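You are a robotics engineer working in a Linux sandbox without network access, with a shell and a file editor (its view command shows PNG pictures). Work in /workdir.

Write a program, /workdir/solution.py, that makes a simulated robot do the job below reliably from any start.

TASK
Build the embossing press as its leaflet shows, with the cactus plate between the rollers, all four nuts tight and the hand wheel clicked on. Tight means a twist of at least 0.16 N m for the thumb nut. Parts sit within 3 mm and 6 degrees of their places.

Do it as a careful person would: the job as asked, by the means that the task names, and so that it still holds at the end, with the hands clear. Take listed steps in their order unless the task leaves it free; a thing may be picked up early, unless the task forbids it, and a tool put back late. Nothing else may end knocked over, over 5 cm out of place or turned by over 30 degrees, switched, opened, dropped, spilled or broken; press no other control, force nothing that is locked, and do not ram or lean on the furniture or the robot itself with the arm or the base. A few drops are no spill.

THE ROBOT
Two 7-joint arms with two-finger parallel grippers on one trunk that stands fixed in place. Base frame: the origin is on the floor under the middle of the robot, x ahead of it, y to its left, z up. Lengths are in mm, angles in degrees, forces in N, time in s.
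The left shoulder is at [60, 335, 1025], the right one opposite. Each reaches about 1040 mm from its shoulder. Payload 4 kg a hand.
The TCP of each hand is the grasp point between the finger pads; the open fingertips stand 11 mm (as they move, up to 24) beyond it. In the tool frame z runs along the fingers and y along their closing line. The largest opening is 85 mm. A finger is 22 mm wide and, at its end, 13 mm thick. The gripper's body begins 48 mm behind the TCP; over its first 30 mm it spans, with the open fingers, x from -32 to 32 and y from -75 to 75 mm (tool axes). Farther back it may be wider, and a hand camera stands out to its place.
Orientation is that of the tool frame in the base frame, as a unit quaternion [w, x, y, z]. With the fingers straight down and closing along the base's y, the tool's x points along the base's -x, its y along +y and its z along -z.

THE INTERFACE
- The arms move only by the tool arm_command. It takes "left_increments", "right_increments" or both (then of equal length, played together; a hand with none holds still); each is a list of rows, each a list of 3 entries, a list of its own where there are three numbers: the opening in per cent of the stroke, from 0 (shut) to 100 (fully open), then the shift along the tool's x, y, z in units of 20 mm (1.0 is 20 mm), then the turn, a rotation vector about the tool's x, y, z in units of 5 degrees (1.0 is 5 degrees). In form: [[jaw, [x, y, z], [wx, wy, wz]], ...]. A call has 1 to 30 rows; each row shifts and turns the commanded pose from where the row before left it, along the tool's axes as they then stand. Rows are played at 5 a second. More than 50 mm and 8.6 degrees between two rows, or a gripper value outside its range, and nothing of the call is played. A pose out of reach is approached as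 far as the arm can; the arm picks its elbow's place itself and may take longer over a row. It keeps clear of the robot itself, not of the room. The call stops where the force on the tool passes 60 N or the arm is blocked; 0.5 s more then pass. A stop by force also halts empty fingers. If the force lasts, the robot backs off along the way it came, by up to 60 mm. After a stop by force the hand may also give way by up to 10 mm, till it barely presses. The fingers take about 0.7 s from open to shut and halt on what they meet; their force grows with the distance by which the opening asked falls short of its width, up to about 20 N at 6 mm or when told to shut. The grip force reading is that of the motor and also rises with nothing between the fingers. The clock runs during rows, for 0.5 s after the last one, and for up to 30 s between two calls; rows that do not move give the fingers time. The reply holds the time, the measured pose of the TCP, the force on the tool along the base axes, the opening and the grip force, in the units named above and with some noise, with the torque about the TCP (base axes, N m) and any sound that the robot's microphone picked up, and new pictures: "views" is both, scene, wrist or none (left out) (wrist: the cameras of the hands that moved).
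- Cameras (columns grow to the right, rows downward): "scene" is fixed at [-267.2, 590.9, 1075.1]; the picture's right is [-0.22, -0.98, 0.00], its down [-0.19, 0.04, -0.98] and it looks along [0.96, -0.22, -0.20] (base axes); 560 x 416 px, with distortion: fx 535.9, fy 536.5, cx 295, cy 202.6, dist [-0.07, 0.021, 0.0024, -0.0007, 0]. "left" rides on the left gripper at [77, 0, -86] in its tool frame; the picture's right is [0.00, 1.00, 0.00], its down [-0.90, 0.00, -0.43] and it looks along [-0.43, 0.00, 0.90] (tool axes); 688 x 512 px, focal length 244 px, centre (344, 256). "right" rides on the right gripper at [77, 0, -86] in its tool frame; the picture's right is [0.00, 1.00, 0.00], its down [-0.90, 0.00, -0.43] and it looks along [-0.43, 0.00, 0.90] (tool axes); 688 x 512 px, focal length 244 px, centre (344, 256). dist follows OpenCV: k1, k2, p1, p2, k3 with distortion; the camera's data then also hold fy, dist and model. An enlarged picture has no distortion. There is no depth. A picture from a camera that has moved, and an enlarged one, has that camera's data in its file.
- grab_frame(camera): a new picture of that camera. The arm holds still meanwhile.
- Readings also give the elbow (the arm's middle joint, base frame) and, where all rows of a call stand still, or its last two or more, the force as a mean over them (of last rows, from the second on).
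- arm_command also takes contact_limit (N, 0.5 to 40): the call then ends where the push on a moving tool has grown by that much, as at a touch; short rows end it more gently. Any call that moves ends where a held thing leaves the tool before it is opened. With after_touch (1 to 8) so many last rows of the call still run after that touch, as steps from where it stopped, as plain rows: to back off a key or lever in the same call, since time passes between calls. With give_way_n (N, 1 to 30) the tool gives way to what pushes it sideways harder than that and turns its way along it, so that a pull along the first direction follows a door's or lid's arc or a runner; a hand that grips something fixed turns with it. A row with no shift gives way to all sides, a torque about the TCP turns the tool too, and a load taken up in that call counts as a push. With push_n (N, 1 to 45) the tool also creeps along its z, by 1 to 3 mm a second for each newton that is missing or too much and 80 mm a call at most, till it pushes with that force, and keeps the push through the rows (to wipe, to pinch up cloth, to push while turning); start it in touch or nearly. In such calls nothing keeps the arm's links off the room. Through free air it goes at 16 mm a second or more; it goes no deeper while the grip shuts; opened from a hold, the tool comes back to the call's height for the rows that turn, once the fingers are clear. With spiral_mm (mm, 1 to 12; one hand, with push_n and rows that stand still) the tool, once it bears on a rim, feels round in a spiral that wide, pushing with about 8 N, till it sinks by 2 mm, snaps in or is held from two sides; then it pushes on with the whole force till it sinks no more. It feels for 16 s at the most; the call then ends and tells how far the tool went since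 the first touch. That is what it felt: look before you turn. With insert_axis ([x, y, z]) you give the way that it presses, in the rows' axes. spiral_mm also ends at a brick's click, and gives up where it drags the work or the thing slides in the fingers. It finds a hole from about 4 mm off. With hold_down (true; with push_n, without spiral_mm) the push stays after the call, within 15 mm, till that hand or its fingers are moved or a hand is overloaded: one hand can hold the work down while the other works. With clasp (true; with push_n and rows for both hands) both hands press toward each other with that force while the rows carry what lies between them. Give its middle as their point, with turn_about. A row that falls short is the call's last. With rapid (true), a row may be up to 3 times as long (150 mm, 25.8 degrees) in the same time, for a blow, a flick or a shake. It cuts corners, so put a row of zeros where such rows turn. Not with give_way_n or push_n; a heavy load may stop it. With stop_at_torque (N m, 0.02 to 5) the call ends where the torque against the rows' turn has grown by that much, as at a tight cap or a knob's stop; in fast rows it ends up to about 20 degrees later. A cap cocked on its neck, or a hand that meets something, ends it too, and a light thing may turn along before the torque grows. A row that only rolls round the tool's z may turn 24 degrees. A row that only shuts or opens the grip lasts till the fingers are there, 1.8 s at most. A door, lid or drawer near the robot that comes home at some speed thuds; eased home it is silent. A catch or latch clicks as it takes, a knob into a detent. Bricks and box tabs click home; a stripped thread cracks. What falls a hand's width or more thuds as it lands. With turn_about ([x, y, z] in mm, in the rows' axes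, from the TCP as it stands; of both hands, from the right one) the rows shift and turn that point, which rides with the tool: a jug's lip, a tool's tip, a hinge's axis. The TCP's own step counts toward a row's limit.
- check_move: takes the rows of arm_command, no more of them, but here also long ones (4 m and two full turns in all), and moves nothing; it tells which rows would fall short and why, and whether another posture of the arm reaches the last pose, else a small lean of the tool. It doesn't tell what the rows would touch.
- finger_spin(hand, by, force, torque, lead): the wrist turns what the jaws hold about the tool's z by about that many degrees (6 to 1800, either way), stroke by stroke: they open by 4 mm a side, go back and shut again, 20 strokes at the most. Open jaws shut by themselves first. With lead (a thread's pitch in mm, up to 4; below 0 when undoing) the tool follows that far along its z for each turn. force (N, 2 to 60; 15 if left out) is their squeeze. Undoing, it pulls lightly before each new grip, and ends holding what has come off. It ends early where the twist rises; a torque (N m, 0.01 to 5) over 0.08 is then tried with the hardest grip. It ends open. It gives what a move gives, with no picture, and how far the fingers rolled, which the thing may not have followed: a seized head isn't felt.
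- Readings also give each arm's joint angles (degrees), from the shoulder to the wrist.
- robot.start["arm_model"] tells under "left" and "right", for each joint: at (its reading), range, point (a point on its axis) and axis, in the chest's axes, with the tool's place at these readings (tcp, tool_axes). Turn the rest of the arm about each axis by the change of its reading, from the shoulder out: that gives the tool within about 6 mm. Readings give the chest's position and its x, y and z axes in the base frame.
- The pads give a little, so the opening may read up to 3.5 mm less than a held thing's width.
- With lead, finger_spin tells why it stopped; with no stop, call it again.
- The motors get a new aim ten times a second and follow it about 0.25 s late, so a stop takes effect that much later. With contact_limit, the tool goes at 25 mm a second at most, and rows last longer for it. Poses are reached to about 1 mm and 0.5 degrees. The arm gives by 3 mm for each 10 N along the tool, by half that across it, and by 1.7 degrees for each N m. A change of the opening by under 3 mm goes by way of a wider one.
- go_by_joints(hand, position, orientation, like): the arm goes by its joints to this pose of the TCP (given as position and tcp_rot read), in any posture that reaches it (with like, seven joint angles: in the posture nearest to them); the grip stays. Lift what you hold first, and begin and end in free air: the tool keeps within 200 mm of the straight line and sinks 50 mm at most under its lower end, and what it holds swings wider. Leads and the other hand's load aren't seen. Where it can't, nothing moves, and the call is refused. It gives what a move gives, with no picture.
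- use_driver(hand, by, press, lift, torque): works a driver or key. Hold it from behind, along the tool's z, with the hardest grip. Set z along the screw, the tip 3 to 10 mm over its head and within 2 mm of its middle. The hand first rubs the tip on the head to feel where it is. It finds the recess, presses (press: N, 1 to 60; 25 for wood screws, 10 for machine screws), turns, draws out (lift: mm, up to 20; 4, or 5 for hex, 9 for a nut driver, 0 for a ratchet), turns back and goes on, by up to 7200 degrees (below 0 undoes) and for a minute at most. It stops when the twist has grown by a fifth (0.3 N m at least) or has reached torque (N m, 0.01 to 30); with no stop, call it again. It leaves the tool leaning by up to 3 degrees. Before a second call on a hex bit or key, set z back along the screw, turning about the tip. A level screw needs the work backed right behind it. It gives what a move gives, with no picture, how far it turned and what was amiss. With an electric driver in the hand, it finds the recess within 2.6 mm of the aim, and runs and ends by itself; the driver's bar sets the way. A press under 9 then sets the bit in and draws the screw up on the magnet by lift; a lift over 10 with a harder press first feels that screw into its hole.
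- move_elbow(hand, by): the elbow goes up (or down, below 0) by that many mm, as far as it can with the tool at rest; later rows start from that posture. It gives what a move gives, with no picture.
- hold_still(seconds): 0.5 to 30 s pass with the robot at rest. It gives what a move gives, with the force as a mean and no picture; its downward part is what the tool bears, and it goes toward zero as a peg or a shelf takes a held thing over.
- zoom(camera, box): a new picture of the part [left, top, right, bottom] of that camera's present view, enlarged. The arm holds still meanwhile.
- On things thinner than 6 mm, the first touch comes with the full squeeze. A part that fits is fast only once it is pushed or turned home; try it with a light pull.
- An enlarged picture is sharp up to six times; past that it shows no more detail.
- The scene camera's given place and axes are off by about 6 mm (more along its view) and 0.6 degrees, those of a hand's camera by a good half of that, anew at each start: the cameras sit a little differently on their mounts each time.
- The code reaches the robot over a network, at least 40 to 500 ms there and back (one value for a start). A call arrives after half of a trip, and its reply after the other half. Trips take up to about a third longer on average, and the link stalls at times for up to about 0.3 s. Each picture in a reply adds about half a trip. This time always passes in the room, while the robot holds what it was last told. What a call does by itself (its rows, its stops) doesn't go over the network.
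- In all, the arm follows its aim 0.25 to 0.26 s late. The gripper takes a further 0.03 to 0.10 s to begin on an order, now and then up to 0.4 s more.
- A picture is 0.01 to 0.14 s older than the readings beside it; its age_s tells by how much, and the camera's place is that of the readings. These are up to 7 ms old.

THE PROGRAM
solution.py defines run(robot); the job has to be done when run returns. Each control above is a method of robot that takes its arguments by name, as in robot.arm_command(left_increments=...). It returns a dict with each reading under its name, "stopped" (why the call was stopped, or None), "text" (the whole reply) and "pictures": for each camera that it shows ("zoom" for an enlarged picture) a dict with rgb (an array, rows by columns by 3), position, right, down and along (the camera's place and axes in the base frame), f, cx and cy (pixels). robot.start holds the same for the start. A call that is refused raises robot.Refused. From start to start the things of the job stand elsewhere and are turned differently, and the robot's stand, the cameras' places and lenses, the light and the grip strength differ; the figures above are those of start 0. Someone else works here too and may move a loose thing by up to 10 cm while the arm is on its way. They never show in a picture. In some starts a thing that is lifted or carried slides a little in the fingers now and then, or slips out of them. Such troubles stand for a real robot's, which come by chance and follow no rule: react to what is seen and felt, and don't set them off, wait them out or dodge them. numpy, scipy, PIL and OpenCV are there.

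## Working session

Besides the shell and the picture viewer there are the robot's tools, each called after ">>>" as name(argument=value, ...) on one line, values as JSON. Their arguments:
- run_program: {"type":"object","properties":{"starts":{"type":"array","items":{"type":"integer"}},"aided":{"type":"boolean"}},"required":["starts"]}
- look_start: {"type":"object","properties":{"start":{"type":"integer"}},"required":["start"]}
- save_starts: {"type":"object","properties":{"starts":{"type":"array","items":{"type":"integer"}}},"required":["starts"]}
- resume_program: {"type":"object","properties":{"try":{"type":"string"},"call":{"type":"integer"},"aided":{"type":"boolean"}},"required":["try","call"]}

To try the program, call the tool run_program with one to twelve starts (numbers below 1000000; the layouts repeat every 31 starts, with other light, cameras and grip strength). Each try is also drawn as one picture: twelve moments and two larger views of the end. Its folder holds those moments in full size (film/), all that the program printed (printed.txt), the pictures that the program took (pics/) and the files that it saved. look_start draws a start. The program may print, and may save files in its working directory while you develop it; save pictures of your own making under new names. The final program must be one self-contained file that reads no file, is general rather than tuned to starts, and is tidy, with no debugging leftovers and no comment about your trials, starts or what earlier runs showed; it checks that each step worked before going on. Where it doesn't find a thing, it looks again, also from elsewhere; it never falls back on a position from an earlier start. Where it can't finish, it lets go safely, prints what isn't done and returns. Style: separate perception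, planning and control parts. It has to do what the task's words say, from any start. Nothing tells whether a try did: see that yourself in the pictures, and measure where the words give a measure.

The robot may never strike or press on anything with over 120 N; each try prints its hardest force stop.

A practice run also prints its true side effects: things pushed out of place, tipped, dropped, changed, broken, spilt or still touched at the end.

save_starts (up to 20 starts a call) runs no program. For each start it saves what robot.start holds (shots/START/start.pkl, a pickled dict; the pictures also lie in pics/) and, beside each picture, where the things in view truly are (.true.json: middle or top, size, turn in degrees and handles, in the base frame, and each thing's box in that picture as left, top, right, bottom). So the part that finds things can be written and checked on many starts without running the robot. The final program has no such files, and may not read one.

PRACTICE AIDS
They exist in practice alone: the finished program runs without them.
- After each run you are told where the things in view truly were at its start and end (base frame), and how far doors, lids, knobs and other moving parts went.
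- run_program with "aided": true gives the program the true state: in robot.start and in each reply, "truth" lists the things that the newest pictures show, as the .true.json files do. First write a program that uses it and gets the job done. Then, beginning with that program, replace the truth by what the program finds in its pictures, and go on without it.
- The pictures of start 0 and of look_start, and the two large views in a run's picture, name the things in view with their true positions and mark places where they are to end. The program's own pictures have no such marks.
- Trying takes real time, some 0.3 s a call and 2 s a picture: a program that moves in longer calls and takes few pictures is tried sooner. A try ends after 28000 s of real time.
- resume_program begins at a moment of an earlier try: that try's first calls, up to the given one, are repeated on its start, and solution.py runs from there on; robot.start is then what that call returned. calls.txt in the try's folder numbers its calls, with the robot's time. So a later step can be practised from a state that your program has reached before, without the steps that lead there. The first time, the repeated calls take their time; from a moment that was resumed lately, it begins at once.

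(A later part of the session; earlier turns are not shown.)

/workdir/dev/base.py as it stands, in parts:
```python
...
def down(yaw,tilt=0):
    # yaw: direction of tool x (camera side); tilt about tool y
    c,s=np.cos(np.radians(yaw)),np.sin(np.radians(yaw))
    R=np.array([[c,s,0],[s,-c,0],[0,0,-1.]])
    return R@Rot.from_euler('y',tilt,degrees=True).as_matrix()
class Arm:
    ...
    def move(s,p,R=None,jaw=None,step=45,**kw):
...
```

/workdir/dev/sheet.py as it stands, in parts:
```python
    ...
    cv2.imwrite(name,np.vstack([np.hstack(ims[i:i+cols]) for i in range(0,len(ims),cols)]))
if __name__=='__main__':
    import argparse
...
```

View /workdir/view/a.png

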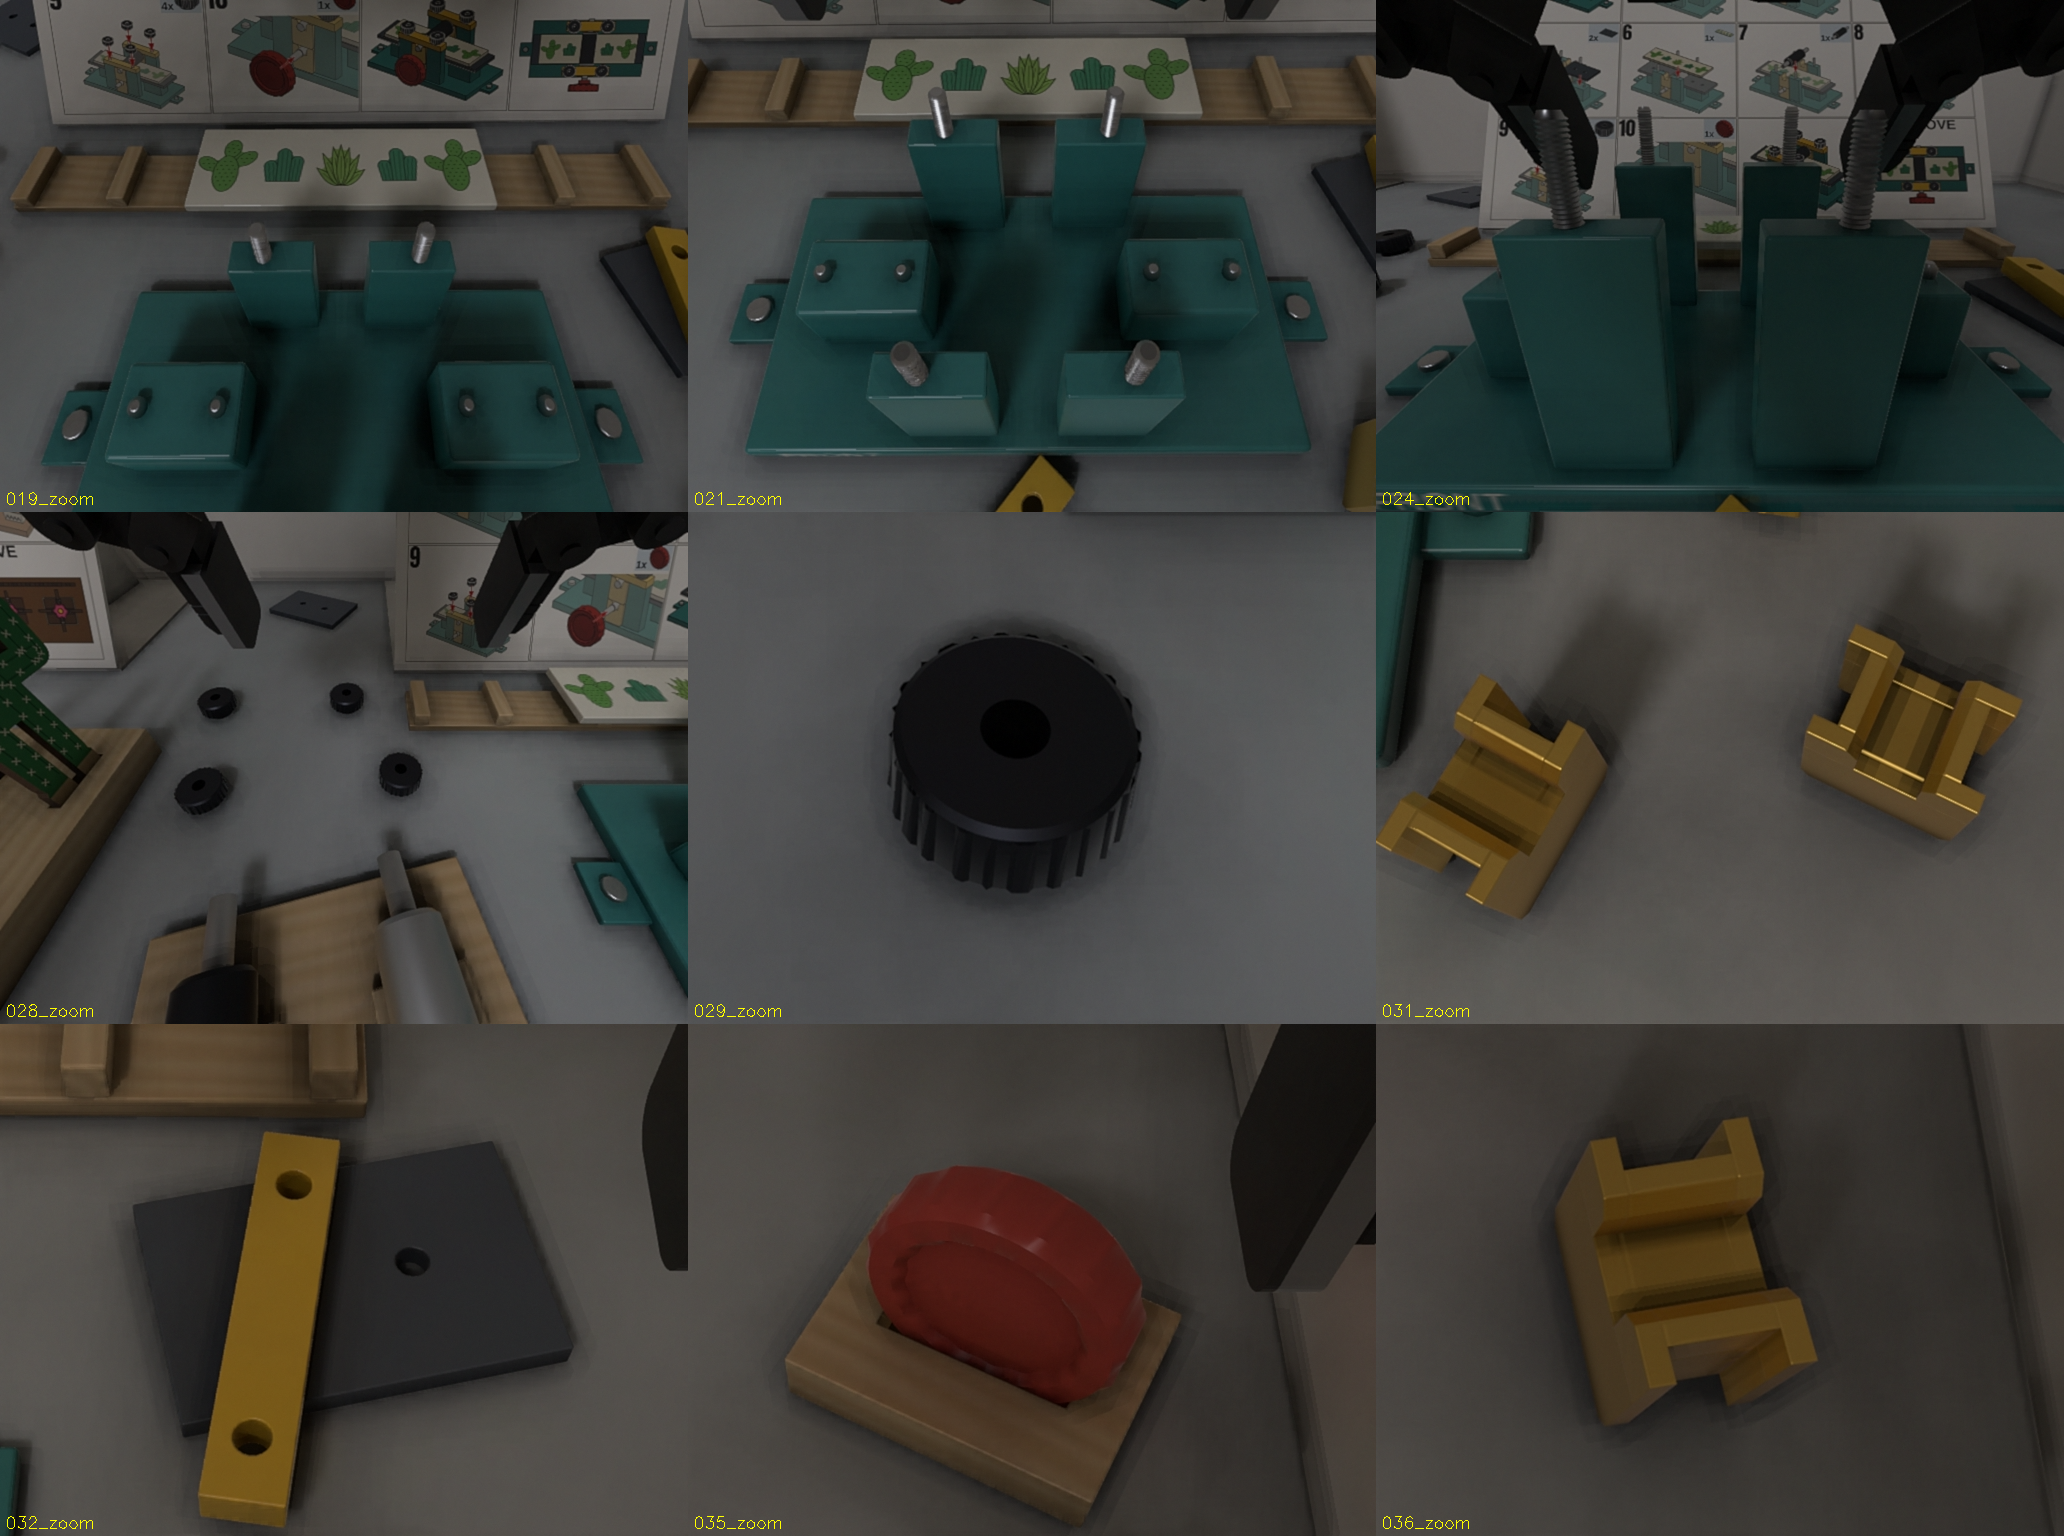

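```bash
cd /workdir; cat >> dev/base.py <<'E'
import time
class Log:
    def __init__(s,robot):
        s._r=robot; s.start=robot.start; s.Refused=robot.Refused; s._f=open('log.txt','w'); s._n=0; s._all=[]
    def __getattr__(s,name):
        def f(**kw):
            t=time.time(); d=getattr(s._r,name)(**kw); s._n+=1
            k={a:(b if 'increments' not in a else len(b)) for a,b in kw.items()}
            s._f.write(f'== {s._n} {name} {k} real {time.time()-t:.1f}\n{d["text"]}\n'); s._f.flush()
            pickle.dump((name,kw,d),open(f'call{s._n:03d}.pkl','wb'))
            return d
        return f
def zoom_at(robot,A,P,half):
    pos=A.mp+A.mR@np.array([77,0,-86.]); Rc=A.mR@np.array([[0,1,0],[-.9025,0,-.4307],[-.4307,0,.9025]]).T
    c=Rc.T@(np.array(P,float)-pos); u,v=344+244.3*c[0]/c[2],256+244.3*c[1]/c[2]; h=244.3*half/c[2]
    b=[max(0,u-h*1.34),max(0,v-h),min(688,u+h*1.34),min(512,v+h)]
    return robot.zoom(camera=A.side,box=[int(x) for x in b])
def look(robot,A,P,dist,yaw,tilt,half,ang=0):
    R=down(yaw,tilt)
    ax=R@np.array([-np.sin(np.radians(25.5-ang)),0,np.cos(np.radians(25.5-ang))])
    p=np.array(P,float)-dist*ax-R@np.array([77,0,-86.])
    A.move(p,R)
    if np.linalg.norm(A.mp-p)>6 or np.degrees(Rot.from_matrix(A.mR.T@R).magnitude())>2:
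        A.p=A.mp.copy(); A.R=A.mR.copy()
    return zoom_at(robot,A,P,half)
E
cat dev/base.py > solution.py; cat >> solution.py <<'E'
def run(robot):
    robot=Log(robot)
    L=Arm(robot,'left'); Rr=Arm(robot,'right')
    L.move([450,250,1050]); 
    for i in range(3): robot.hold_still(seconds=0.5)
    for i in range(3): L.move(L.p)
    robot.check_move(left_increments=[[100,[-20,0,0],[0,0,0]],[100,[0,0,0],[0,0,10]]])
    robot.check_move(left_increments=[[100,[-2,0,0],[0,0,0]],[100,[0,0,0],[0,0,30]]])
    robot.check_move(left_increments=[[100,[-2,0,0],[0,0,0]]])
    F=[640,-100,780]
    for yaw,tilt,dist in ((180,0,260),(180,25,260),(135,5,260),(90,0,260),(90,25,260),(225,0,260),(270,0,260),(270,20,260),(180,-20,260),(180,10,200)):
        look(robot,Rr,F,dist,yaw,tilt,95)
    robot.grab_frame(camera='right')
    robot.grab_frame(camera='right')
E
```

```text
(no output)
```

>>> run_program(starts=[2])

```text
start 2: the program ran to its end; ended at 35 s after 32 calls; force stops 0; side effects: none; picture: runs/006_start2/film.png
truly, at the start (base frame, mm): brass bearing block middle [584.0, -446.0, 756.0], turned -171.0 degrees; brass bearing block middle [587.0, -288.0, 756.0], turned -115.0 degrees; brass bearing block middle [576.0, -223.0, 756.0], turned -27.0 degrees; brass bearing block middle [824.0, -444.0, 756.0], turned 160.0 degrees; steel roller middle [583.0, 94.0, 761.0], turned -76.0 degrees; black roller middle [576.0, 160.0, 761.0], turned -76.0 degrees; cactus embossing plate middle [750.0, -100.0, 759.0], turned -90.0 degrees; feed table middle [909.0, 178.0, 743.0], turned -116.0 degrees; yellow cap bar middle [672.0, -269.0, 751.0], turned 172.0 degrees; feed table middle [686.0, -284.0, 743.0], turned -77.0 degrees; yellow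 cap bar middle [547.0, -82.0, 745.0], turned 137.0 degrees; thumb nut middle [682.0, 207.0, 747.0], turned 5.0 degrees; thumb nut middle [756.0, 133.0, 747.0], turned -21.0 degrees; thumb nut middle [751.0, 224.0, 747.0], turned -4.0 degrees; thumb nut middle [692.0, 99.0, 747.0], turned 12.0 degrees; red hand wheel middle [667.0, -429.0, 771.0], turned -117.0 degrees
truly, at the end (base frame, mm): brass bearing block middle [584.0, -446.0, 756.0], turned -171.0 degrees; brass bearing block middle [587.0, -288.0, 756.0], turned -115.0 degrees; brass bearing block middle [576.0, -223.0, 756.0], turned -27.0 degrees; brass bearing block middle [824.0, -444.0, 756.0], turned 160.0 degrees; steel roller middle [583.0, 94.0, 761.0], turned -76.0 degrees; black roller middle [576.0, 160.0, 761.0], turned -76.0 degrees; cactus embossing plate middle [750.0, -100.0, 759.0], turned -90.0 degrees; feed table middle [909.0, 178.0, 743.0], turned -116.0 degrees; yellow cap bar middle [672.0, -269.0, 751.0], turned 172.0 degrees; feed table middle [686.0, -284.0, 743.0], turned -77.0 degrees; yellow cap bar middle [547.0, -82.0, 745.0], turned 137.0 degrees; thumb nut middle [682.0, 207.0, 747.0], turned 5.0 degrees; thumb nut middle [756.0, 133.0, 747.0], turned -21.0 degrees; thumb nut middle [751.0, 224.0, 747.0], turned -4.0 degrees; thumb nut middle [692.0, 99.0, 747.0], turned 12.0 degrees; red hand wheel middle [667.0, -429.0, 771.0], turned -117.0 degrees
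left to [ 450.  250. 1050.] at [ 449.9  249.3 1050.3] ang 0.0 None 2.7
left to [ 450.  250. 1050.] at [ 449.5  249.3 1051.1] ang 0.0 None 8.3
left to [ 450.  250. 1050.] at [ 449.5  249.2 1051. ] ang 0.0 None 9.3
left to [ 450.  250. 1050.] at [ 449.5  249.2 1051. ] ang 0.0 None 10.3
right to [ 605.1 -100.   928.7] at [605.5 -98.9 924.3] ang 0.23 None 13.7
right to [ 671.2 -100.   929.5] at [628.1 -99.  927.5] ang 16.06 None 16.2
right to [624.6 -84.6 931.2] at [626.7 -99.4 927.3] ang 44.47 None 17.6
right to [640.  -65.1 928.7] at [625.8 -99.1 926.7] ang 89.33 None 19.0
right to [ 640.  -131.2  929.5] at [ 626.  -100.7  926.3] ang 89.51 None 20.4
right to [ 615.3 -124.7  928.7] at [ 614.4 -125.8  931.6] ang 0.31 None 22.9
right to [ 640.  -134.9  928.7] at [ 639.7 -136.3  929.9] ang 0.3 None 25.3
right to [640.  -82.  931.7] at [640.1 -81.5 931.4] ang 0.48 None 27.2
right to [ 556.3 -100.   907.8] at [ 557.  -101.1  909.1] ang 0.39 None 31.1
right to [ 647.4 -100.   874.7] at [ 643.1 -100.8  875.7] ang 0.72 None 33.5
```

```bash
cd /workdir; grep -v -E "^(chest|left_finger|right_finger|left_gripper|right_gripper|left_torque|right_torque|left_elbow)" runs/006_start2/log.txt | awk '/== 11 /{f=1} f&&/^left_/{next} !f&&/^right_/{next} {print}' | head -150
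```

```text
== 1 arm_command {'left_increments': 6} real 1.9
t: 2.7
left_position: [449.9, 249.3, 1050.3]
left_tcp_rot: [0.001, 0.0, 1.0, -0.001]
left_force: [-0.4, -0.9, 0.4]
left_joint angles: [-3.8, 14.0, -19.7, 90.6, 4.8, 76.3, 163.4]
left joints allow a turn about the tool's z of: [10.0, -350.0]
== 2 hold_still {'seconds': 0.5} real 0.9
t: 4.0
left_position: [449.9, 249.4, 1050.6]
left_tcp_rot: [0.001, 0.0, 1.0, -0.001]
left_force: [0.4, -0.4, 0.2]
left_mean force: [0.0, -0.28, -0.03]
left_joint angles: [-3.8, 13.9, -19.7, 90.6, 4.8, 76.3, 163.4]
== 3 hold_still {'seconds': 0.5} real 0.9
t: 5.3
left_position: [449.9, 249.4, 1050.5]
left_tcp_rot: [0.001, 0.0, 1.0, -0.001]
left_force: [1.4, 0.1, 0.4]
left_mean force: [0.27, -0.06, -0.08]
left_joint angles: [-3.8, 14.0, -19.7, 90.6, 4.8, 76.3, 163.4]
== 4 hold_still {'seconds': 0.5} real 1.5
t: 6.5
left_position: [449.9, 249.4, 1050.5]
left_tcp_rot: [0.001, 0.0, 1.0, -0.001]
left_force: [0.0, 0.2, -0.4]
left_mean force: [0.11, 0.02, -0.11]
left_joint angles: [-3.8, 14.0, -19.7, 90.6, 4.8, 76.3, 163.4]
== 5 arm_command {'left_increments': 1} real 1.2
t: 8.3
left_position: [449.5, 249.3, 1051.1]
left_tcp_rot: [0.001, 0.0, 1.0, -0.001]
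left_force: [-0.5, -0.1, 0.7]
left_mean force: [0.17, -0.04, -0.11]
left_joint angles: [-3.9, 13.8, -19.7, 90.5, 4.7, 76.4, 163.6]
left joints allow a turn about the tool's z of: [10.0, -350.0]
== 6 arm_command {'left_increments': 1} real 0.7
t: 9.3
left_position: [449.5, 249.2, 1051.0]
left_tcp_rot: [0.001, 0.0, 1.0, -0.001]
left_force: [-0.1, -1.0, 0.2]
left_mean force: [-0.1, 0.18, -0.17]
left_joint angles: [-3.9, 13.8, -19.7, 90.5, 4.7, 76.4, 163.6]
left joints allow a turn about the tool's z of: [10.0, -350.0]
== 7 arm_command {'left_increments': 1} real 0.7
t: 10.3
left_position: [449.5, 249.2, 1051.0]
left_tcp_rot: [0.001, 0.0, 1.0, -0.001]
left_force: [-0.5, 0.1, -0.2]
left_mean force: [-0.09, 0.22, 0.11]
left_joint angles: [-3.9, 13.8, -19.7, 90.5, 4.7, 76.4, 163.6]
left joints allow a turn about the tool's z of: [10.0, -350.0]
== 8 check_move {'left_increments': 2} real 0.7
left hand would fall short: row 1, 2 (row 1: joint 4, 6 at its end (1 is at the shoulder); short by 137.0 mm and 0.0 degrees; no clear posture reaches the last pose from here)
== 9 check_move {'left_increments': 2} real 1.3
left hand would fall short: row 2 (row 2: joint 6, 7 at its end (1 is at the shoulder); short by 1.0 mm and 85.0 degrees; another posture of the arm reaches the last pose)
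== 10 check_move {'left_increments': 1} real 0.3
every row is in reach
== 11 arm_command {'right_increments': 8} real 2.1
t: 13.7
right_position: [605.5, -98.9, 924.3]
right_tcp_rot: [0.0, 0.0, 1.0, -0.002]
right_force: [0.0, -0.7, -0.2]
right_joint angles: [48.5, 53.8, 61.4, 64.6, -45.1, 84.5, -175.7]
right_elbow: [294.7, -79.8, 1271.4]
right joints allow a turn about the tool's z of: [0.0, -360.0]
== 12 zoom {'camera': 'right', 'box': [221, 166, 465, 348]} real 1.4
2.81 times; it has an f, cx and cy of its own
== 13 arm_command {'right_increments': 4} real 1.7
t: 16.2
right_position: [628.1, -99.0, 927.5]
right_tcp_rot: [-0.078, 0.001, 0.997, 0.002]
right_force: [-1.0, -0.4, -0.7]
right_joint angles: [40.4, 72.9, 98.1, 42.7, -83.3, 116.8, -175.4]
right_elbow: [376.2, -78.3, 1140.2]
right hand out of reach, approached as far as the arm can: row 2 (row 2: joint 6, 7 at its end (1 is at the shoulder); short by 10.0 mm and 3.0 degrees)
right joints allow a turn about the tool's z of: [0.0, -350.0]
== 14 zoom {'camera': 'right', 'box': [220, 166, 464, 348]} real 1.5
2.81 times; it has an f, cx and cy of its own
== 15 arm_command {'right_increments': 6} real 0.8
t: 17.6
right_position: [626.7, -99.4, 927.3]
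right_tcp_rot: [-0.078, 0.006, 0.997, 0.001]
right_force: [-0.1, 0.6, -0.7]
right_joint angles: [40.6, 72.9, 98.1, 43.2, -83.2, 116.8, -175.6]
right_elbow: [378.4, -76.8, 1141.2]
right hand out of reach, approached as far as the arm can: row 1 (row 1: joint 6, 7 at its end (1 is at the shoulder); short by 3.0 mm and 7.0 degrees)
right joints allow a turn about the tool's z of: [0.0, -350.0]
== 16 zoom {'camera': 'right', 'box': [221, 168, 465, 349]} real 1.0
2.82 times; it has an f, cx and cy of its own
== 17 arm_command {'right_increments': 12} real 0.9
t: 19.0
right_position: [625.8, -99.1, 926.7]
right_tcp_rot: [-0.079, 0.009, 0.997, 0.002]
right_force: [-0.6, 0.2, 0.3]
right_joint angles: [40.7, 73.5, 99.8, 43.7, -84.7, 117.5, -175.7]
right_elbow: [376.0, -73.8, 1138.9]
right hand out of reach, approached as far as the arm can: row 1 (row 1: joint 6, 7 at its end (1 is at the shoulder); short by 3.0 mm and 7.0 degrees)
right joints allow a turn about the tool's z of: [0.0, -350.0]
== 18 zoom {'camera': 'right', 'box': [221, 169, 464, 351]} real 1.1
2.81 times; it has an f, cx and cy of its own
== 19 arm_command {'right_increments': 12} real 0.9
t: 20.4
right_position: [626.0, -100.7, 926.3]
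right_tcp_rot: [-0.074, 0.014, 0.997, 0.005]
right_force: [-0.5, 0.0, 0.3]
right_joint angles: [41.3, 73.5, 100.0, 45.4, -84.5, 117.1, -175.1]
right_elbow: [370.0, -71.0, 1139.5]
right hand out of reach, approached as far as the arm can: row 1 (row 1: joint 6, 7 at its end (1 is at the shoulder); short by 3.0 mm and 7.0 degrees)
right joints allow a turn about the tool's z of: [0.0, -350.0]
== 20 zoom {'camera': 'right', 'box': [221, 167, 466, 349]} real 1.1
2.81 times; it has an f, cx and cy of its own
== 21 arm_command {'right_increments': 6} real 1.7
t: 22.9
right_position: [614.4, -125.8, 931.6]
right_tcp_rot: [-0.002, -0.384, 0.923, -0.001]
right_force: [0.5, 0.8, 0.5]
right_joint angles: [50.1, 64.3, 87.0, 64.6, -65.2, 98.5, -119.3]
right_elbow: [315.9, -46.3, 1202.1]
right joints allow a turn about the tool's z of: [60.0, -350.0]
== 22 zoom {'camera': 'right', 'box': [225, 168, 462, 344]} real 1.5
2.90 times; it has an f, cx and cy of its own
== 23 arm_command {'right_increments': 6} real 1.6
t: 25.3
right_position: [639.7, -136.3, 929.9]
right_tcp_rot: [-0.002, -0.706, 0.708, 0.001]
right_force: [0.3, -0.8, -0.4]
right_joint angles: [45.0, 63.2, 80.9, 58.3, -62.5, 96.9, -77.3]
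right_elbow: [335.3, -71.6, 1210.1]
right joints allow a turn about the tool's z of: [100.0, -270.0]
== 24 zoom {'camera': 'right', 'box': [224, 168, 462, 345]} real 1.1
2.89 times; it has an f, cx and cy of its own
== 25 arm_command {'right_increments': 3} real 1.2
t: 27.2
right_position: [640.1, -81.5, 931.4]
right_tcp_rot: [-0.125, -0.695, 0.698, -0.12]
right_force: [-0.1, -0.9, 0.5]
right_joint angles: [46.4, 70.6, 83.9, 32.5, -54.2, 107.2, -98.0]
right_elbow: [341.4, -50.0, 1160.8]
right joints allow a turn about the tool's z of: [80.0, -280.0]
== 26 zoom {'camera': 'right', 'box': [223, 166, 462, 344]} real 1.2
2.88 times; it has an f, cx and cy of its own
== 27 arm_command {'right_increments': 13} real 2.5
t: 31.1
right_position: [557.0, -101.1, 909.1]
right_tcp_rot: [0.172, 0.003, 0.985, 0.0]
right_force: [0.9, 0.8, -0.9]
right_joint angles: [74.8, 68.6, 100.7, 100.1, -76.3, 78.7, -151.3]
right_elbow: [172.5, 46.6, 1169.9]
right joints allow a turn about the tool's z of: [20.0, -360.0]
```

```bash
cd /workdir; cat > dev/base.py <<'E'
import numpy as np, cv2, pickle, os, json, time
from scipy.spatial.transform import Rotation as Rot
def qmat(q): return Rot.from_quat([q[1],q[2],q[3],q[0]]).as_matrix()
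def rz(a): return Rot.from_euler('z',a,degrees=True).as_matrix()
def down(yaw,tilt=0):
    c,s=np.cos(np.radians(yaw)),np.sin(np.radians(yaw))
    R=np.array([[c,s,0],[s,-c,0],[0,0,-1.]])
    return R@Rot.from_euler('y',tilt,degrees=True).as_matrix()
SH={'left':np.array([60,335,1025.]),'right':np.array([60,-335,1025.])}
def posture(side,p,R):
    w=p-309.5*R[:,2]-SH[side]; d=np.linalg.norm(w)
    a=(421**2-314.4**2+d*d)/(2*d); h=np.sqrt(max(421**2-a*a,0)); u=w/d
    n=np.array([0,0,1.])-u*u[2]; n/=np.linalg.norm(n); e=a*u+h*n; f=(w-e)/np.linalg.norm(w-e)
    bend=np.degrees(np.arccos(f@R[:,2])); roll=-np.degrees(np.arctan2(f@R[:,1],f@R[:,0]))
    return d,bend,roll
class Arm:
    def __init__(s,robot,side):
        s.r=robot; s.side=side; s.jaw=100; s.upd(robot.start)
    def upd(s,d):
        s.d=d; s.p=np.array(d[s.side+'_position']); s.R=qmat(d[s.side+'_tcp_rot']); s.mp,s.mR=s.p,s.R
        s.roll=d[s.side+'_joint angles'][6]*(1 if s.side=='left' else -1)
    def move(s,p,R=None,jaw=None,step=45,quiet=False,**kw):
        if R is None: R=s.R
        if jaw is not None: s.jaw=jaw
        p=np.array(p,float)
        ax=np.cross(s.R[:,2],R[:,2]); an=np.arctan2(np.linalg.norm(ax),s.R[:,2]@R[:,2]); sw=ax/(np.linalg.norm(ax)+1e-12)*an
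        M=(Rot.from_rotvec(sw).as_matrix()@s.R).T@R; tw=np.degrees(np.arctan2(M[1,0],M[0,0]))
        want=posture(s.side,p,R)[2]-s.roll
        if np.linalg.norm(p-s.p)>30 or abs(tw)>20: tw+=360*np.round((want-tw)/360)
        n=int(max(1,np.ceil(np.linalg.norm(p-s.p)/step),np.ceil(np.hypot(tw,np.degrees(an))/8)))
        Rs=[Rot.from_rotvec(sw*i/n).as_matrix()@s.R@rz(tw*i/n) for i in range(n+1)]
        rows=[[s.jaw,(Rs[i].T@(p-s.p)/n/20).tolist(),(Rot.from_matrix(Rs[i].T@Rs[i+1]).as_rotvec(degrees=True)/5).tolist()] for i in range(n)]
        for i in range(0,n,30):
            d=s.r.arm_command(**{s.side+'_increments':rows[i:i+30]},**kw)
        s.upd(d)
        if not quiet: print(s.side,np.round(p,1),'err',np.round(s.p-p,1),round(np.degrees(Rot.from_matrix(s.R.T@R).magnitude()),2),np.round(posture(s.side,p,R)),s.roll,d['stopped'] or '',file=open('out.txt','a'))
        return d
class Log:
    def __init__(s,robot):
        s._r=robot; s.start=robot.start; s.Refused=robot.Refused; s._f=open('log.txt','w'); s._n=0; s._all=[]
        pickle.dump(('start',{},robot.start),open('call000.pkl','wb'))
    def __getattr__(s,name):
        def f(**kw):
            t=time.time(); d=getattr(s._r,name)(**kw); s._n+=1
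            k={a:(b if 'increments' not in a else len(b)) for a,b in kw.items()}
            s._f.write(f'== {s._n} {name} {k} real {time.time()-t:.1f}\n{d["text"]}\n'); s._f.flush()
            pickle.dump((name,kw,d),open(f'call{s._n:03d}.pkl','wb'))
            return d
        return f
def zoom_at(robot,A,P,half):
    pos=A.mp+A.mR@np.array([77,0,-86.]); Rc=A.mR@np.array([[0,1,0],[-.9025,0,-.4307],[-.4307,0,.9025]]).T
    c=Rc.T@(np.array(P,float)-pos); u,v=344+244.3*c[0]/c[2],256+244.3*c[1]/c[2]; h=244.3*half/c[2]
    b=[max(0,u-h*1.34),max(0,v-h),min(688,u+h*1.34),min(512,v+h)]
    return robot.zoom(camera=A.side,box=[int(x) for x in b])
def look(robot,A,P,dist,yaw,tilt,half,ang=0):
    R=down(yaw,tilt)
    ax=R@np.array([-np.sin(np.radians(25.5-ang)),0,np.cos(np.radians(25.5-ang))])
    p=np.array(P,float)-dist*ax-R@np.array([77,0,-86.])
    d,b,r=posture(A.side,p,R)
    if d>725 or b>112 or abs(r)>165:
        print('skip',P,yaw,tilt,d,b,r,file=open('out.txt','a')); return
    if np.linalg.norm(p-A.p)>120:
        A.move([A.p[0],A.p[1],max(A.p[2],930)]); A.move([p[0],p[1],max(p[2],930)],R)
    A.move(p,R)
    return zoom_at(robot,A,P,half)
E
cat dev/base.py > solution.py; cat >> solution.py <<'E'
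def run(robot):
    robot=Log(robot)
    L=Arm(robot,'left'); Rr=Arm(robot,'right')
    L.move([330,400,1100],down(100))
    F=[640,-100,780]
    for yaw,tilt,dist,ang in ((0,0,270,0),(0,15,270,10),(60,0,270,0),(110,0,270,0),(110,-20,270,0),(-60,0,270,0),(-100,0,270,0),(-100,-20,270,0),(-150,-20,270,0),(175,-25,270,0),(175,0,230,0)):
        look(robot,Rr,F,dist,yaw,tilt,95,ang)
    p=Rr.p+[3,2,1]; R=down(175)
    for i in range(4): Rr.move(p,R)
    for i in range(3): p=p+[.3,0,0]; Rr.move(p,R)
    for P,h in (([584,-446,756],28),([667,-429,768],48),([680,-278,748],55)):
        for yaw,tilt,ang in ((-20,-15,0),(60,0,10),(130,-25,0),(-110,0,10)):
            if P[1]<-400 and yaw==-110: tilt=10
            look(robot,Rr,P,215,yaw,tilt,h,ang)
    Rr.move(Rr.p+[0,0,120]); Rr.move([330,-400,1100],down(-100))
    for P,h in (([580,127,760],75),([692,99,747],20)):
        for yaw,tilt,ang in ((-20,0,15),(40,0,10),(130,-10,0),(-110,-10,0),(-160,-25,0)):
            look(robot,L,P,260,yaw,tilt,h,ang)
    look(robot,L,[590,90,760],230,-160,-25,70)
    zoom_at(robot,L,[525,80,761],15)
E
```

```text
(no output)
```

>>> run_program(starts=[2])

```text
start 2: the program ran to its end; ended at 172 s after 90 calls; force stops 0; side effects: none; picture: runs/007_start2/film.png
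truly, at the start (base frame, mm): brass bearing block middle [584.0, -446.0, 756.0], turned -171.0 degrees; brass bearing block middle [587.0, -288.0, 756.0], turned -115.0 degrees; brass bearing block middle [576.0, -223.0, 756.0], turned -27.0 degrees; brass bearing block middle [824.0, -444.0, 756.0], turned 160.0 degrees; steel roller middle [583.0, 94.0, 761.0], turned -76.0 degrees; black roller middle [576.0, 160.0, 761.0], turned -76.0 degrees; cactus embossing plate middle [750.0, -100.0, 759.0], turned -90.0 degrees; feed table middle [909.0, 178.0, 743.0], turned -116.0 degrees; yellow cap bar middle [672.0, -269.0, 751.0], turned 172.0 degrees; feed table middle [686.0, -284.0, 743.0], turned -77.0 degrees; yellow cap bar middle [547.0, -82.0, 745.0], turned 137.0 degrees; thumb nut middle [682.0, 207.0, 747.0], turned 5.0 degrees; thumb nut middle [756.0, 133.0, 747.0], turned -21.0 degrees; thumb nut middle [751.0, 224.0, 747.0], turned -4.0 degrees; thumb nut middle [692.0, 99.0, 747.0], turned 12.0 degrees; red hand wheel middle [667.0, -429.0, 771.0], turned -117.0 degrees
truly, at the end (base frame, mm): brass bearing block middle [584.0, -446.0, 756.0], turned -171.0 degrees; brass bearing block middle [587.0, -288.0, 756.0], turned -115.0 degrees; brass bearing block middle [576.0, -223.0, 756.0], turned -27.0 degrees; brass bearing block middle [824.0, -444.0, 756.0], turned 160.0 degrees; steel roller middle [583.0, 94.0, 761.0], turned -76.0 degrees; black roller middle [576.0, 160.0, 761.0], turned -76.0 degrees; cactus embossing plate middle [750.0, -100.0, 759.0], turned -90.0 degrees; feed table middle [909.0, 178.0, 743.0], turned -116.0 degrees; yellow cap bar middle [672.0, -269.0, 751.0], turned 172.0 degrees; feed table middle [686.0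, -284.0, 743.0], turned -77.0 degrees; yellow cap bar middle [547.0, -82.0, 745.0], turned 137.0 degrees; thumb nut middle [682.0, 207.0, 747.0], turned 5.0 degrees; thumb nut middle [756.0, 133.0, 747.0], turned -21.0 degrees; thumb nut middle [751.0, 224.0, 747.0], turned -4.0 degrees; thumb nut middle [692.0, 99.0, 747.0], turned 12.0 degrees; red hand wheel middle [667.0, -429.0, 771.0], turned -117.0 degrees
```

```bash
cd /workdir; cut -c1-110 runs/007_start2/out.txt | sed 's/  */ /g'; cat > dev/zs.py <<'E'
import sys,glob,pickle,cv2,numpy as np
def pics(run):
    out={}
    for f in sorted(glob.glob(glob.glob(f'/workdir/runs/{run}*')[0]+'/call*.pkl')):
        n,kw,d=pickle.load(open(f,'rb'))
        if n=='zoom': out[int(f[-7:-4])]=dict(d['pictures']['zoom'],side=kw['camera'])
    return out
def sheet(ims,name='/workdir/view/a.png',cols=3,s=1.0,gain=True):
    o=[]
    for lab,im in ims:
        im=im[:,:,::-1].astype(np.float32)
        if gain: im=255*np.clip(im/np.percentile(im,99.5),0,1)**0.8
        im=im.astype(np.uint8)
        h,w=int(512*s),int(688*s); k=min(h/im.shape[0],w/im.shape[1]); im=cv2.resize(im,None,fx=k,fy=k,interpolation=cv2.INTER_AREA)
        c=np.zeros((h,w,3),np.uint8); c[:im.shape[0],:im.shape[1]]=im[:h,:w]; cv2.putText(c,str(lab),(5,20),0,0.6,(0,255,255),2); o.append(c)
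    while len(o)%cols: o.append(np.zeros_like(o[0]))
    cv2.imwrite(name,np.vstack([np.hstack(o[i:i+cols]) for i in range(0,len(o),cols)]))
if __name__=='__main__':
    P=pics(sys.argv[1]); a,b=int(sys.argv[2]),int(sys.argv[3]); print(list(P))
    sheet([(k,P[k]['rgb']) for k in P if a<=k<=b],cols=int(sys.argv[4]),s=float(sys.argv[5]))
E
python3 dev/zs.py 007 0 200 6 0.5
```

```text
left [ 330. 400. 1100.] err [-0.1 -1.5 -0.4] 0.34 [474. 84. -86.] -88.1 
right [ 499.3 -379.6 1057.5] err [0. 0. 0.] 0.0 [558. 79. 174.] 153.9 
right [ 679.2 -100. 937.7] err [-0.9 1.7 0.5] 0.34 [699. 87. 21.] 17.5 
right [ 679.2 -100. 937.7] err [ 0.1 -1.3 1.1] 0.26 [699. 87. 21.] 17.5 
right [ 590.2 -100. 947. ] err [-1.7 3. -0.7] 0.17 [554. 51. 32.] 25.8 
right [659.6 -66. 937.7] err [ 2.1 -4.9 1.6] 0.32 [694. 86. -36.] -35.1 
right [626.6 -63.1 937.7] err [ 0.1 0.3 -0.8] 0.26 [667. 80. -84.] -78.8 
right [608.9 -14.7 914.8] err [1.7 1.5 0.4] 0.51 [687. 88. -69.] -67.5 
right [610.6 -13.2 930. ] err [-1.8 -1.4 -0.2] 0.0 [694. 91. -70.] -68.1 
right [ 659.6 -134. 937.7] err [0.7 0.2 1.5] 0.47 [670. 81. 79.] 70.9 
right [ 659.6 -134. 937.7] err [0.4 1.3 0.6] 0.19 [670. 81. 79.] 70.6 
right [ 633.2 -138.6 937.7] err [ 0.7 -0.3 -1.6] 0.34 [645. 77. 119.] 106.3 
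right [ 624.2 -189.4 914.8] err [-1. 0.8 -0.3] 0.41 [576. 60. 93.] 83.8 
right [ 561.4 -145.4 914.8] err [-1.3 -0.5 2.4] 0.49 [468. 32. 163.] 135.6 
right [538.2 -91.1 906.3] err [ 0.3 -0.8 -2.3] 0.33 [ 461. 33. -115.] -97.7 
right [618.1 -98.1 901.6] err [-0.5 1.9 1.4] 0.24 [ 634. 71. -152.] -132.9 
right [620.6 -94.2 904. ] err [-0.1 0.6 -0.4] 0.2 [ 639. 72. -152.] -133.0 
right [620.6 -94.2 904. ] err [ 0.7 -0.9 0.5] 0.12 [ 639. 72. -152.] -133.1 
right [620.6 -94.2 904. ] err [ 0.6 -0.4 0.6] 0.2 [ 639. 72. -152.] -133.1 
right [620.6 -94.2 904. ] err [-1.9 -0.6 -1.9] 0.55 [ 639. 72. -152.] -133.6 
right [620.9 -94.2 904. ] err [2.5 0.3 1.2] 0.12 [ 639. 72. -152.] -133.3 
right [621.2 -94.2 904. ] err [ 0.6 -0.5 1.3] 0.17 [ 639. 72. -152.] -133.1 
right [621.5 -94.2 904. ] err [ 0. 1.2 -2.3] 0.12 [ 639. 72. -152.] -133.0 
right [621.5 -93. 930. ] err [-1.7 1.3 -0.4] 0.36 [ 647. 76. -152.] -133.9 
right [ 624.4 -460.7 930. ] err [ 4.7 47.9 2.4] 14.76 [689. 98. 7.] -3.7 stopped in row 25 (right hand): 
right [ 624.4 -460.7 856.3] err [ 9.4 47. 49.9] 9.58 [671. 88. 6.] 1.2 stopped in row 3 (right hand): the
right [ 574.2 -462.9 877.2] err [ 9.8 21.4 5.8] 0.43 [554. 58. -74.] -63.7 stopped in row 9 (right hand): t
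right [ 545.6 -400.2 847.4] err [-0.9 1.5 1.4] 0.2 [416. 29. -85.] -79.7 
right [ 597.8 -408.1 871.9] err [ 0.4 0.4 -1.2] 0.41 [577. 63. 113.] 90.5 
skip [667, -429, 768] -20 -15 749.0232823450174 115.73751388731262 10.182176041651552
right [ 657.2 -445.9 889.2] err [ 1.3 9.3 -0.3] 1.37 [632. 70. -71.] -66.7 
right [ 628.6 -383.2 859.4] err [-0.1 -7.8 -1. ] 1.28 [501. 37. -97.] -91.4 
right [ 680.8 -391.1 883.9] err [ 0.3 -0.8 -0.1] 0.24 [660. 77. 112.] 95.3 
skip [680, -278, 748] -20 -15 745.9224698191128 113.35795352360564 22.822490433621414
right [ 670.2 -294.9 869.2] err [ 0.7 -0.1 1.6] 0.3 [631. 68. -56.] -54.3 
right [ 641.6 -232.2 839.4] err [-1.9 -0.4 0.1] 0.33 [546. 47. -85.] -82.6 
right [ 686.7 -259.6 869.2] err [ 2. -0.9 -0.9] 0.51 [650. 71. 117.] 99.4 
right [ 688.7 -260.5 988.3] err [-1.3 -1.6 -0.3] 0.2 [687. 89. 116.] 103.4 
right [ 330. -400. 1100.] err [-2.3 3.9 4.3] 0.16 [474. 84. 86.] 93.4 
left [ 329.9 398.5 1099.6] err [ 0.4 -0.2 -1.7] 0.4 [474. 83. -87.] -88.1 
left [552.2 137.1 930. ] err [-0.7 -0.3 -1.4] 0.27 [572. 66. -2.] -3.6 
left [552.2 137.1 929.6] err [1.7 0.2 0.6] 0.33 [572. 66. -2.] -3.9 
left [574.2 122.2 924.5] err [-0.2 -0.7 2.6] 0.43 [595. 68. -62.] -57.0 
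left [541.3 173.1 900.3] err [-1. -0. 0.4] 0.21 [ 497. 46. -140.] -121.9 
left [559.4 70.4 900.3] err [-0.1 1.3 -0.6] 0.22 [603. 69. 73.] 62.1 
left [491.2 94.7 880. ] err [ 1.7 0.4 -0.4] 0.31 [441. 37. 87.] 75.4 
left [492.9 95.1 930. ] err [-2.7 -1.5 0.9] 0.16 [459. 44. 95.] 83.1 
left [664.2 109.1 930. ] err [ 2.2 1.6 -1. ] 0.37 [680. 82. -0.] -1.6 
left [664.2 109.1 916.6] err [0.1 0.2 1.3] 0.47 [676. 80. -0.] -2.5 
left [686.2 94.2 911.5] err [ 0.5 -1.6 -1.2] 0.28 [699. 85. -61.] -58.5 
left [653.3 145.1 887.3] err [-1.2 -0.5 -0.6] 0.29 [ 602. 57. -142.] -128.8 
left [671.4 42.4 887.3] err [ 1.3 2.1 -0.7] 0.35 [705. 86. 79.] 74.2 
left [603.2 66.7 867. ] err [-1.2 0.5 2.6] 0.42 [538. 42. 101.] 89.1 
left [523. 65.6 860.9] err [-0.3 2.2 1.1] 0.08 [477. 38. 89.] 77.4 
[6, 8, 10, 12, 14, 18, 20, 22, 24, 27, 29, 40, 42, 44, 46, 48, 50, 52, 54, 56, 59, 65, 67, 69, 72, 74, 78, 80, 82, 85, 87, 89, 90]
```

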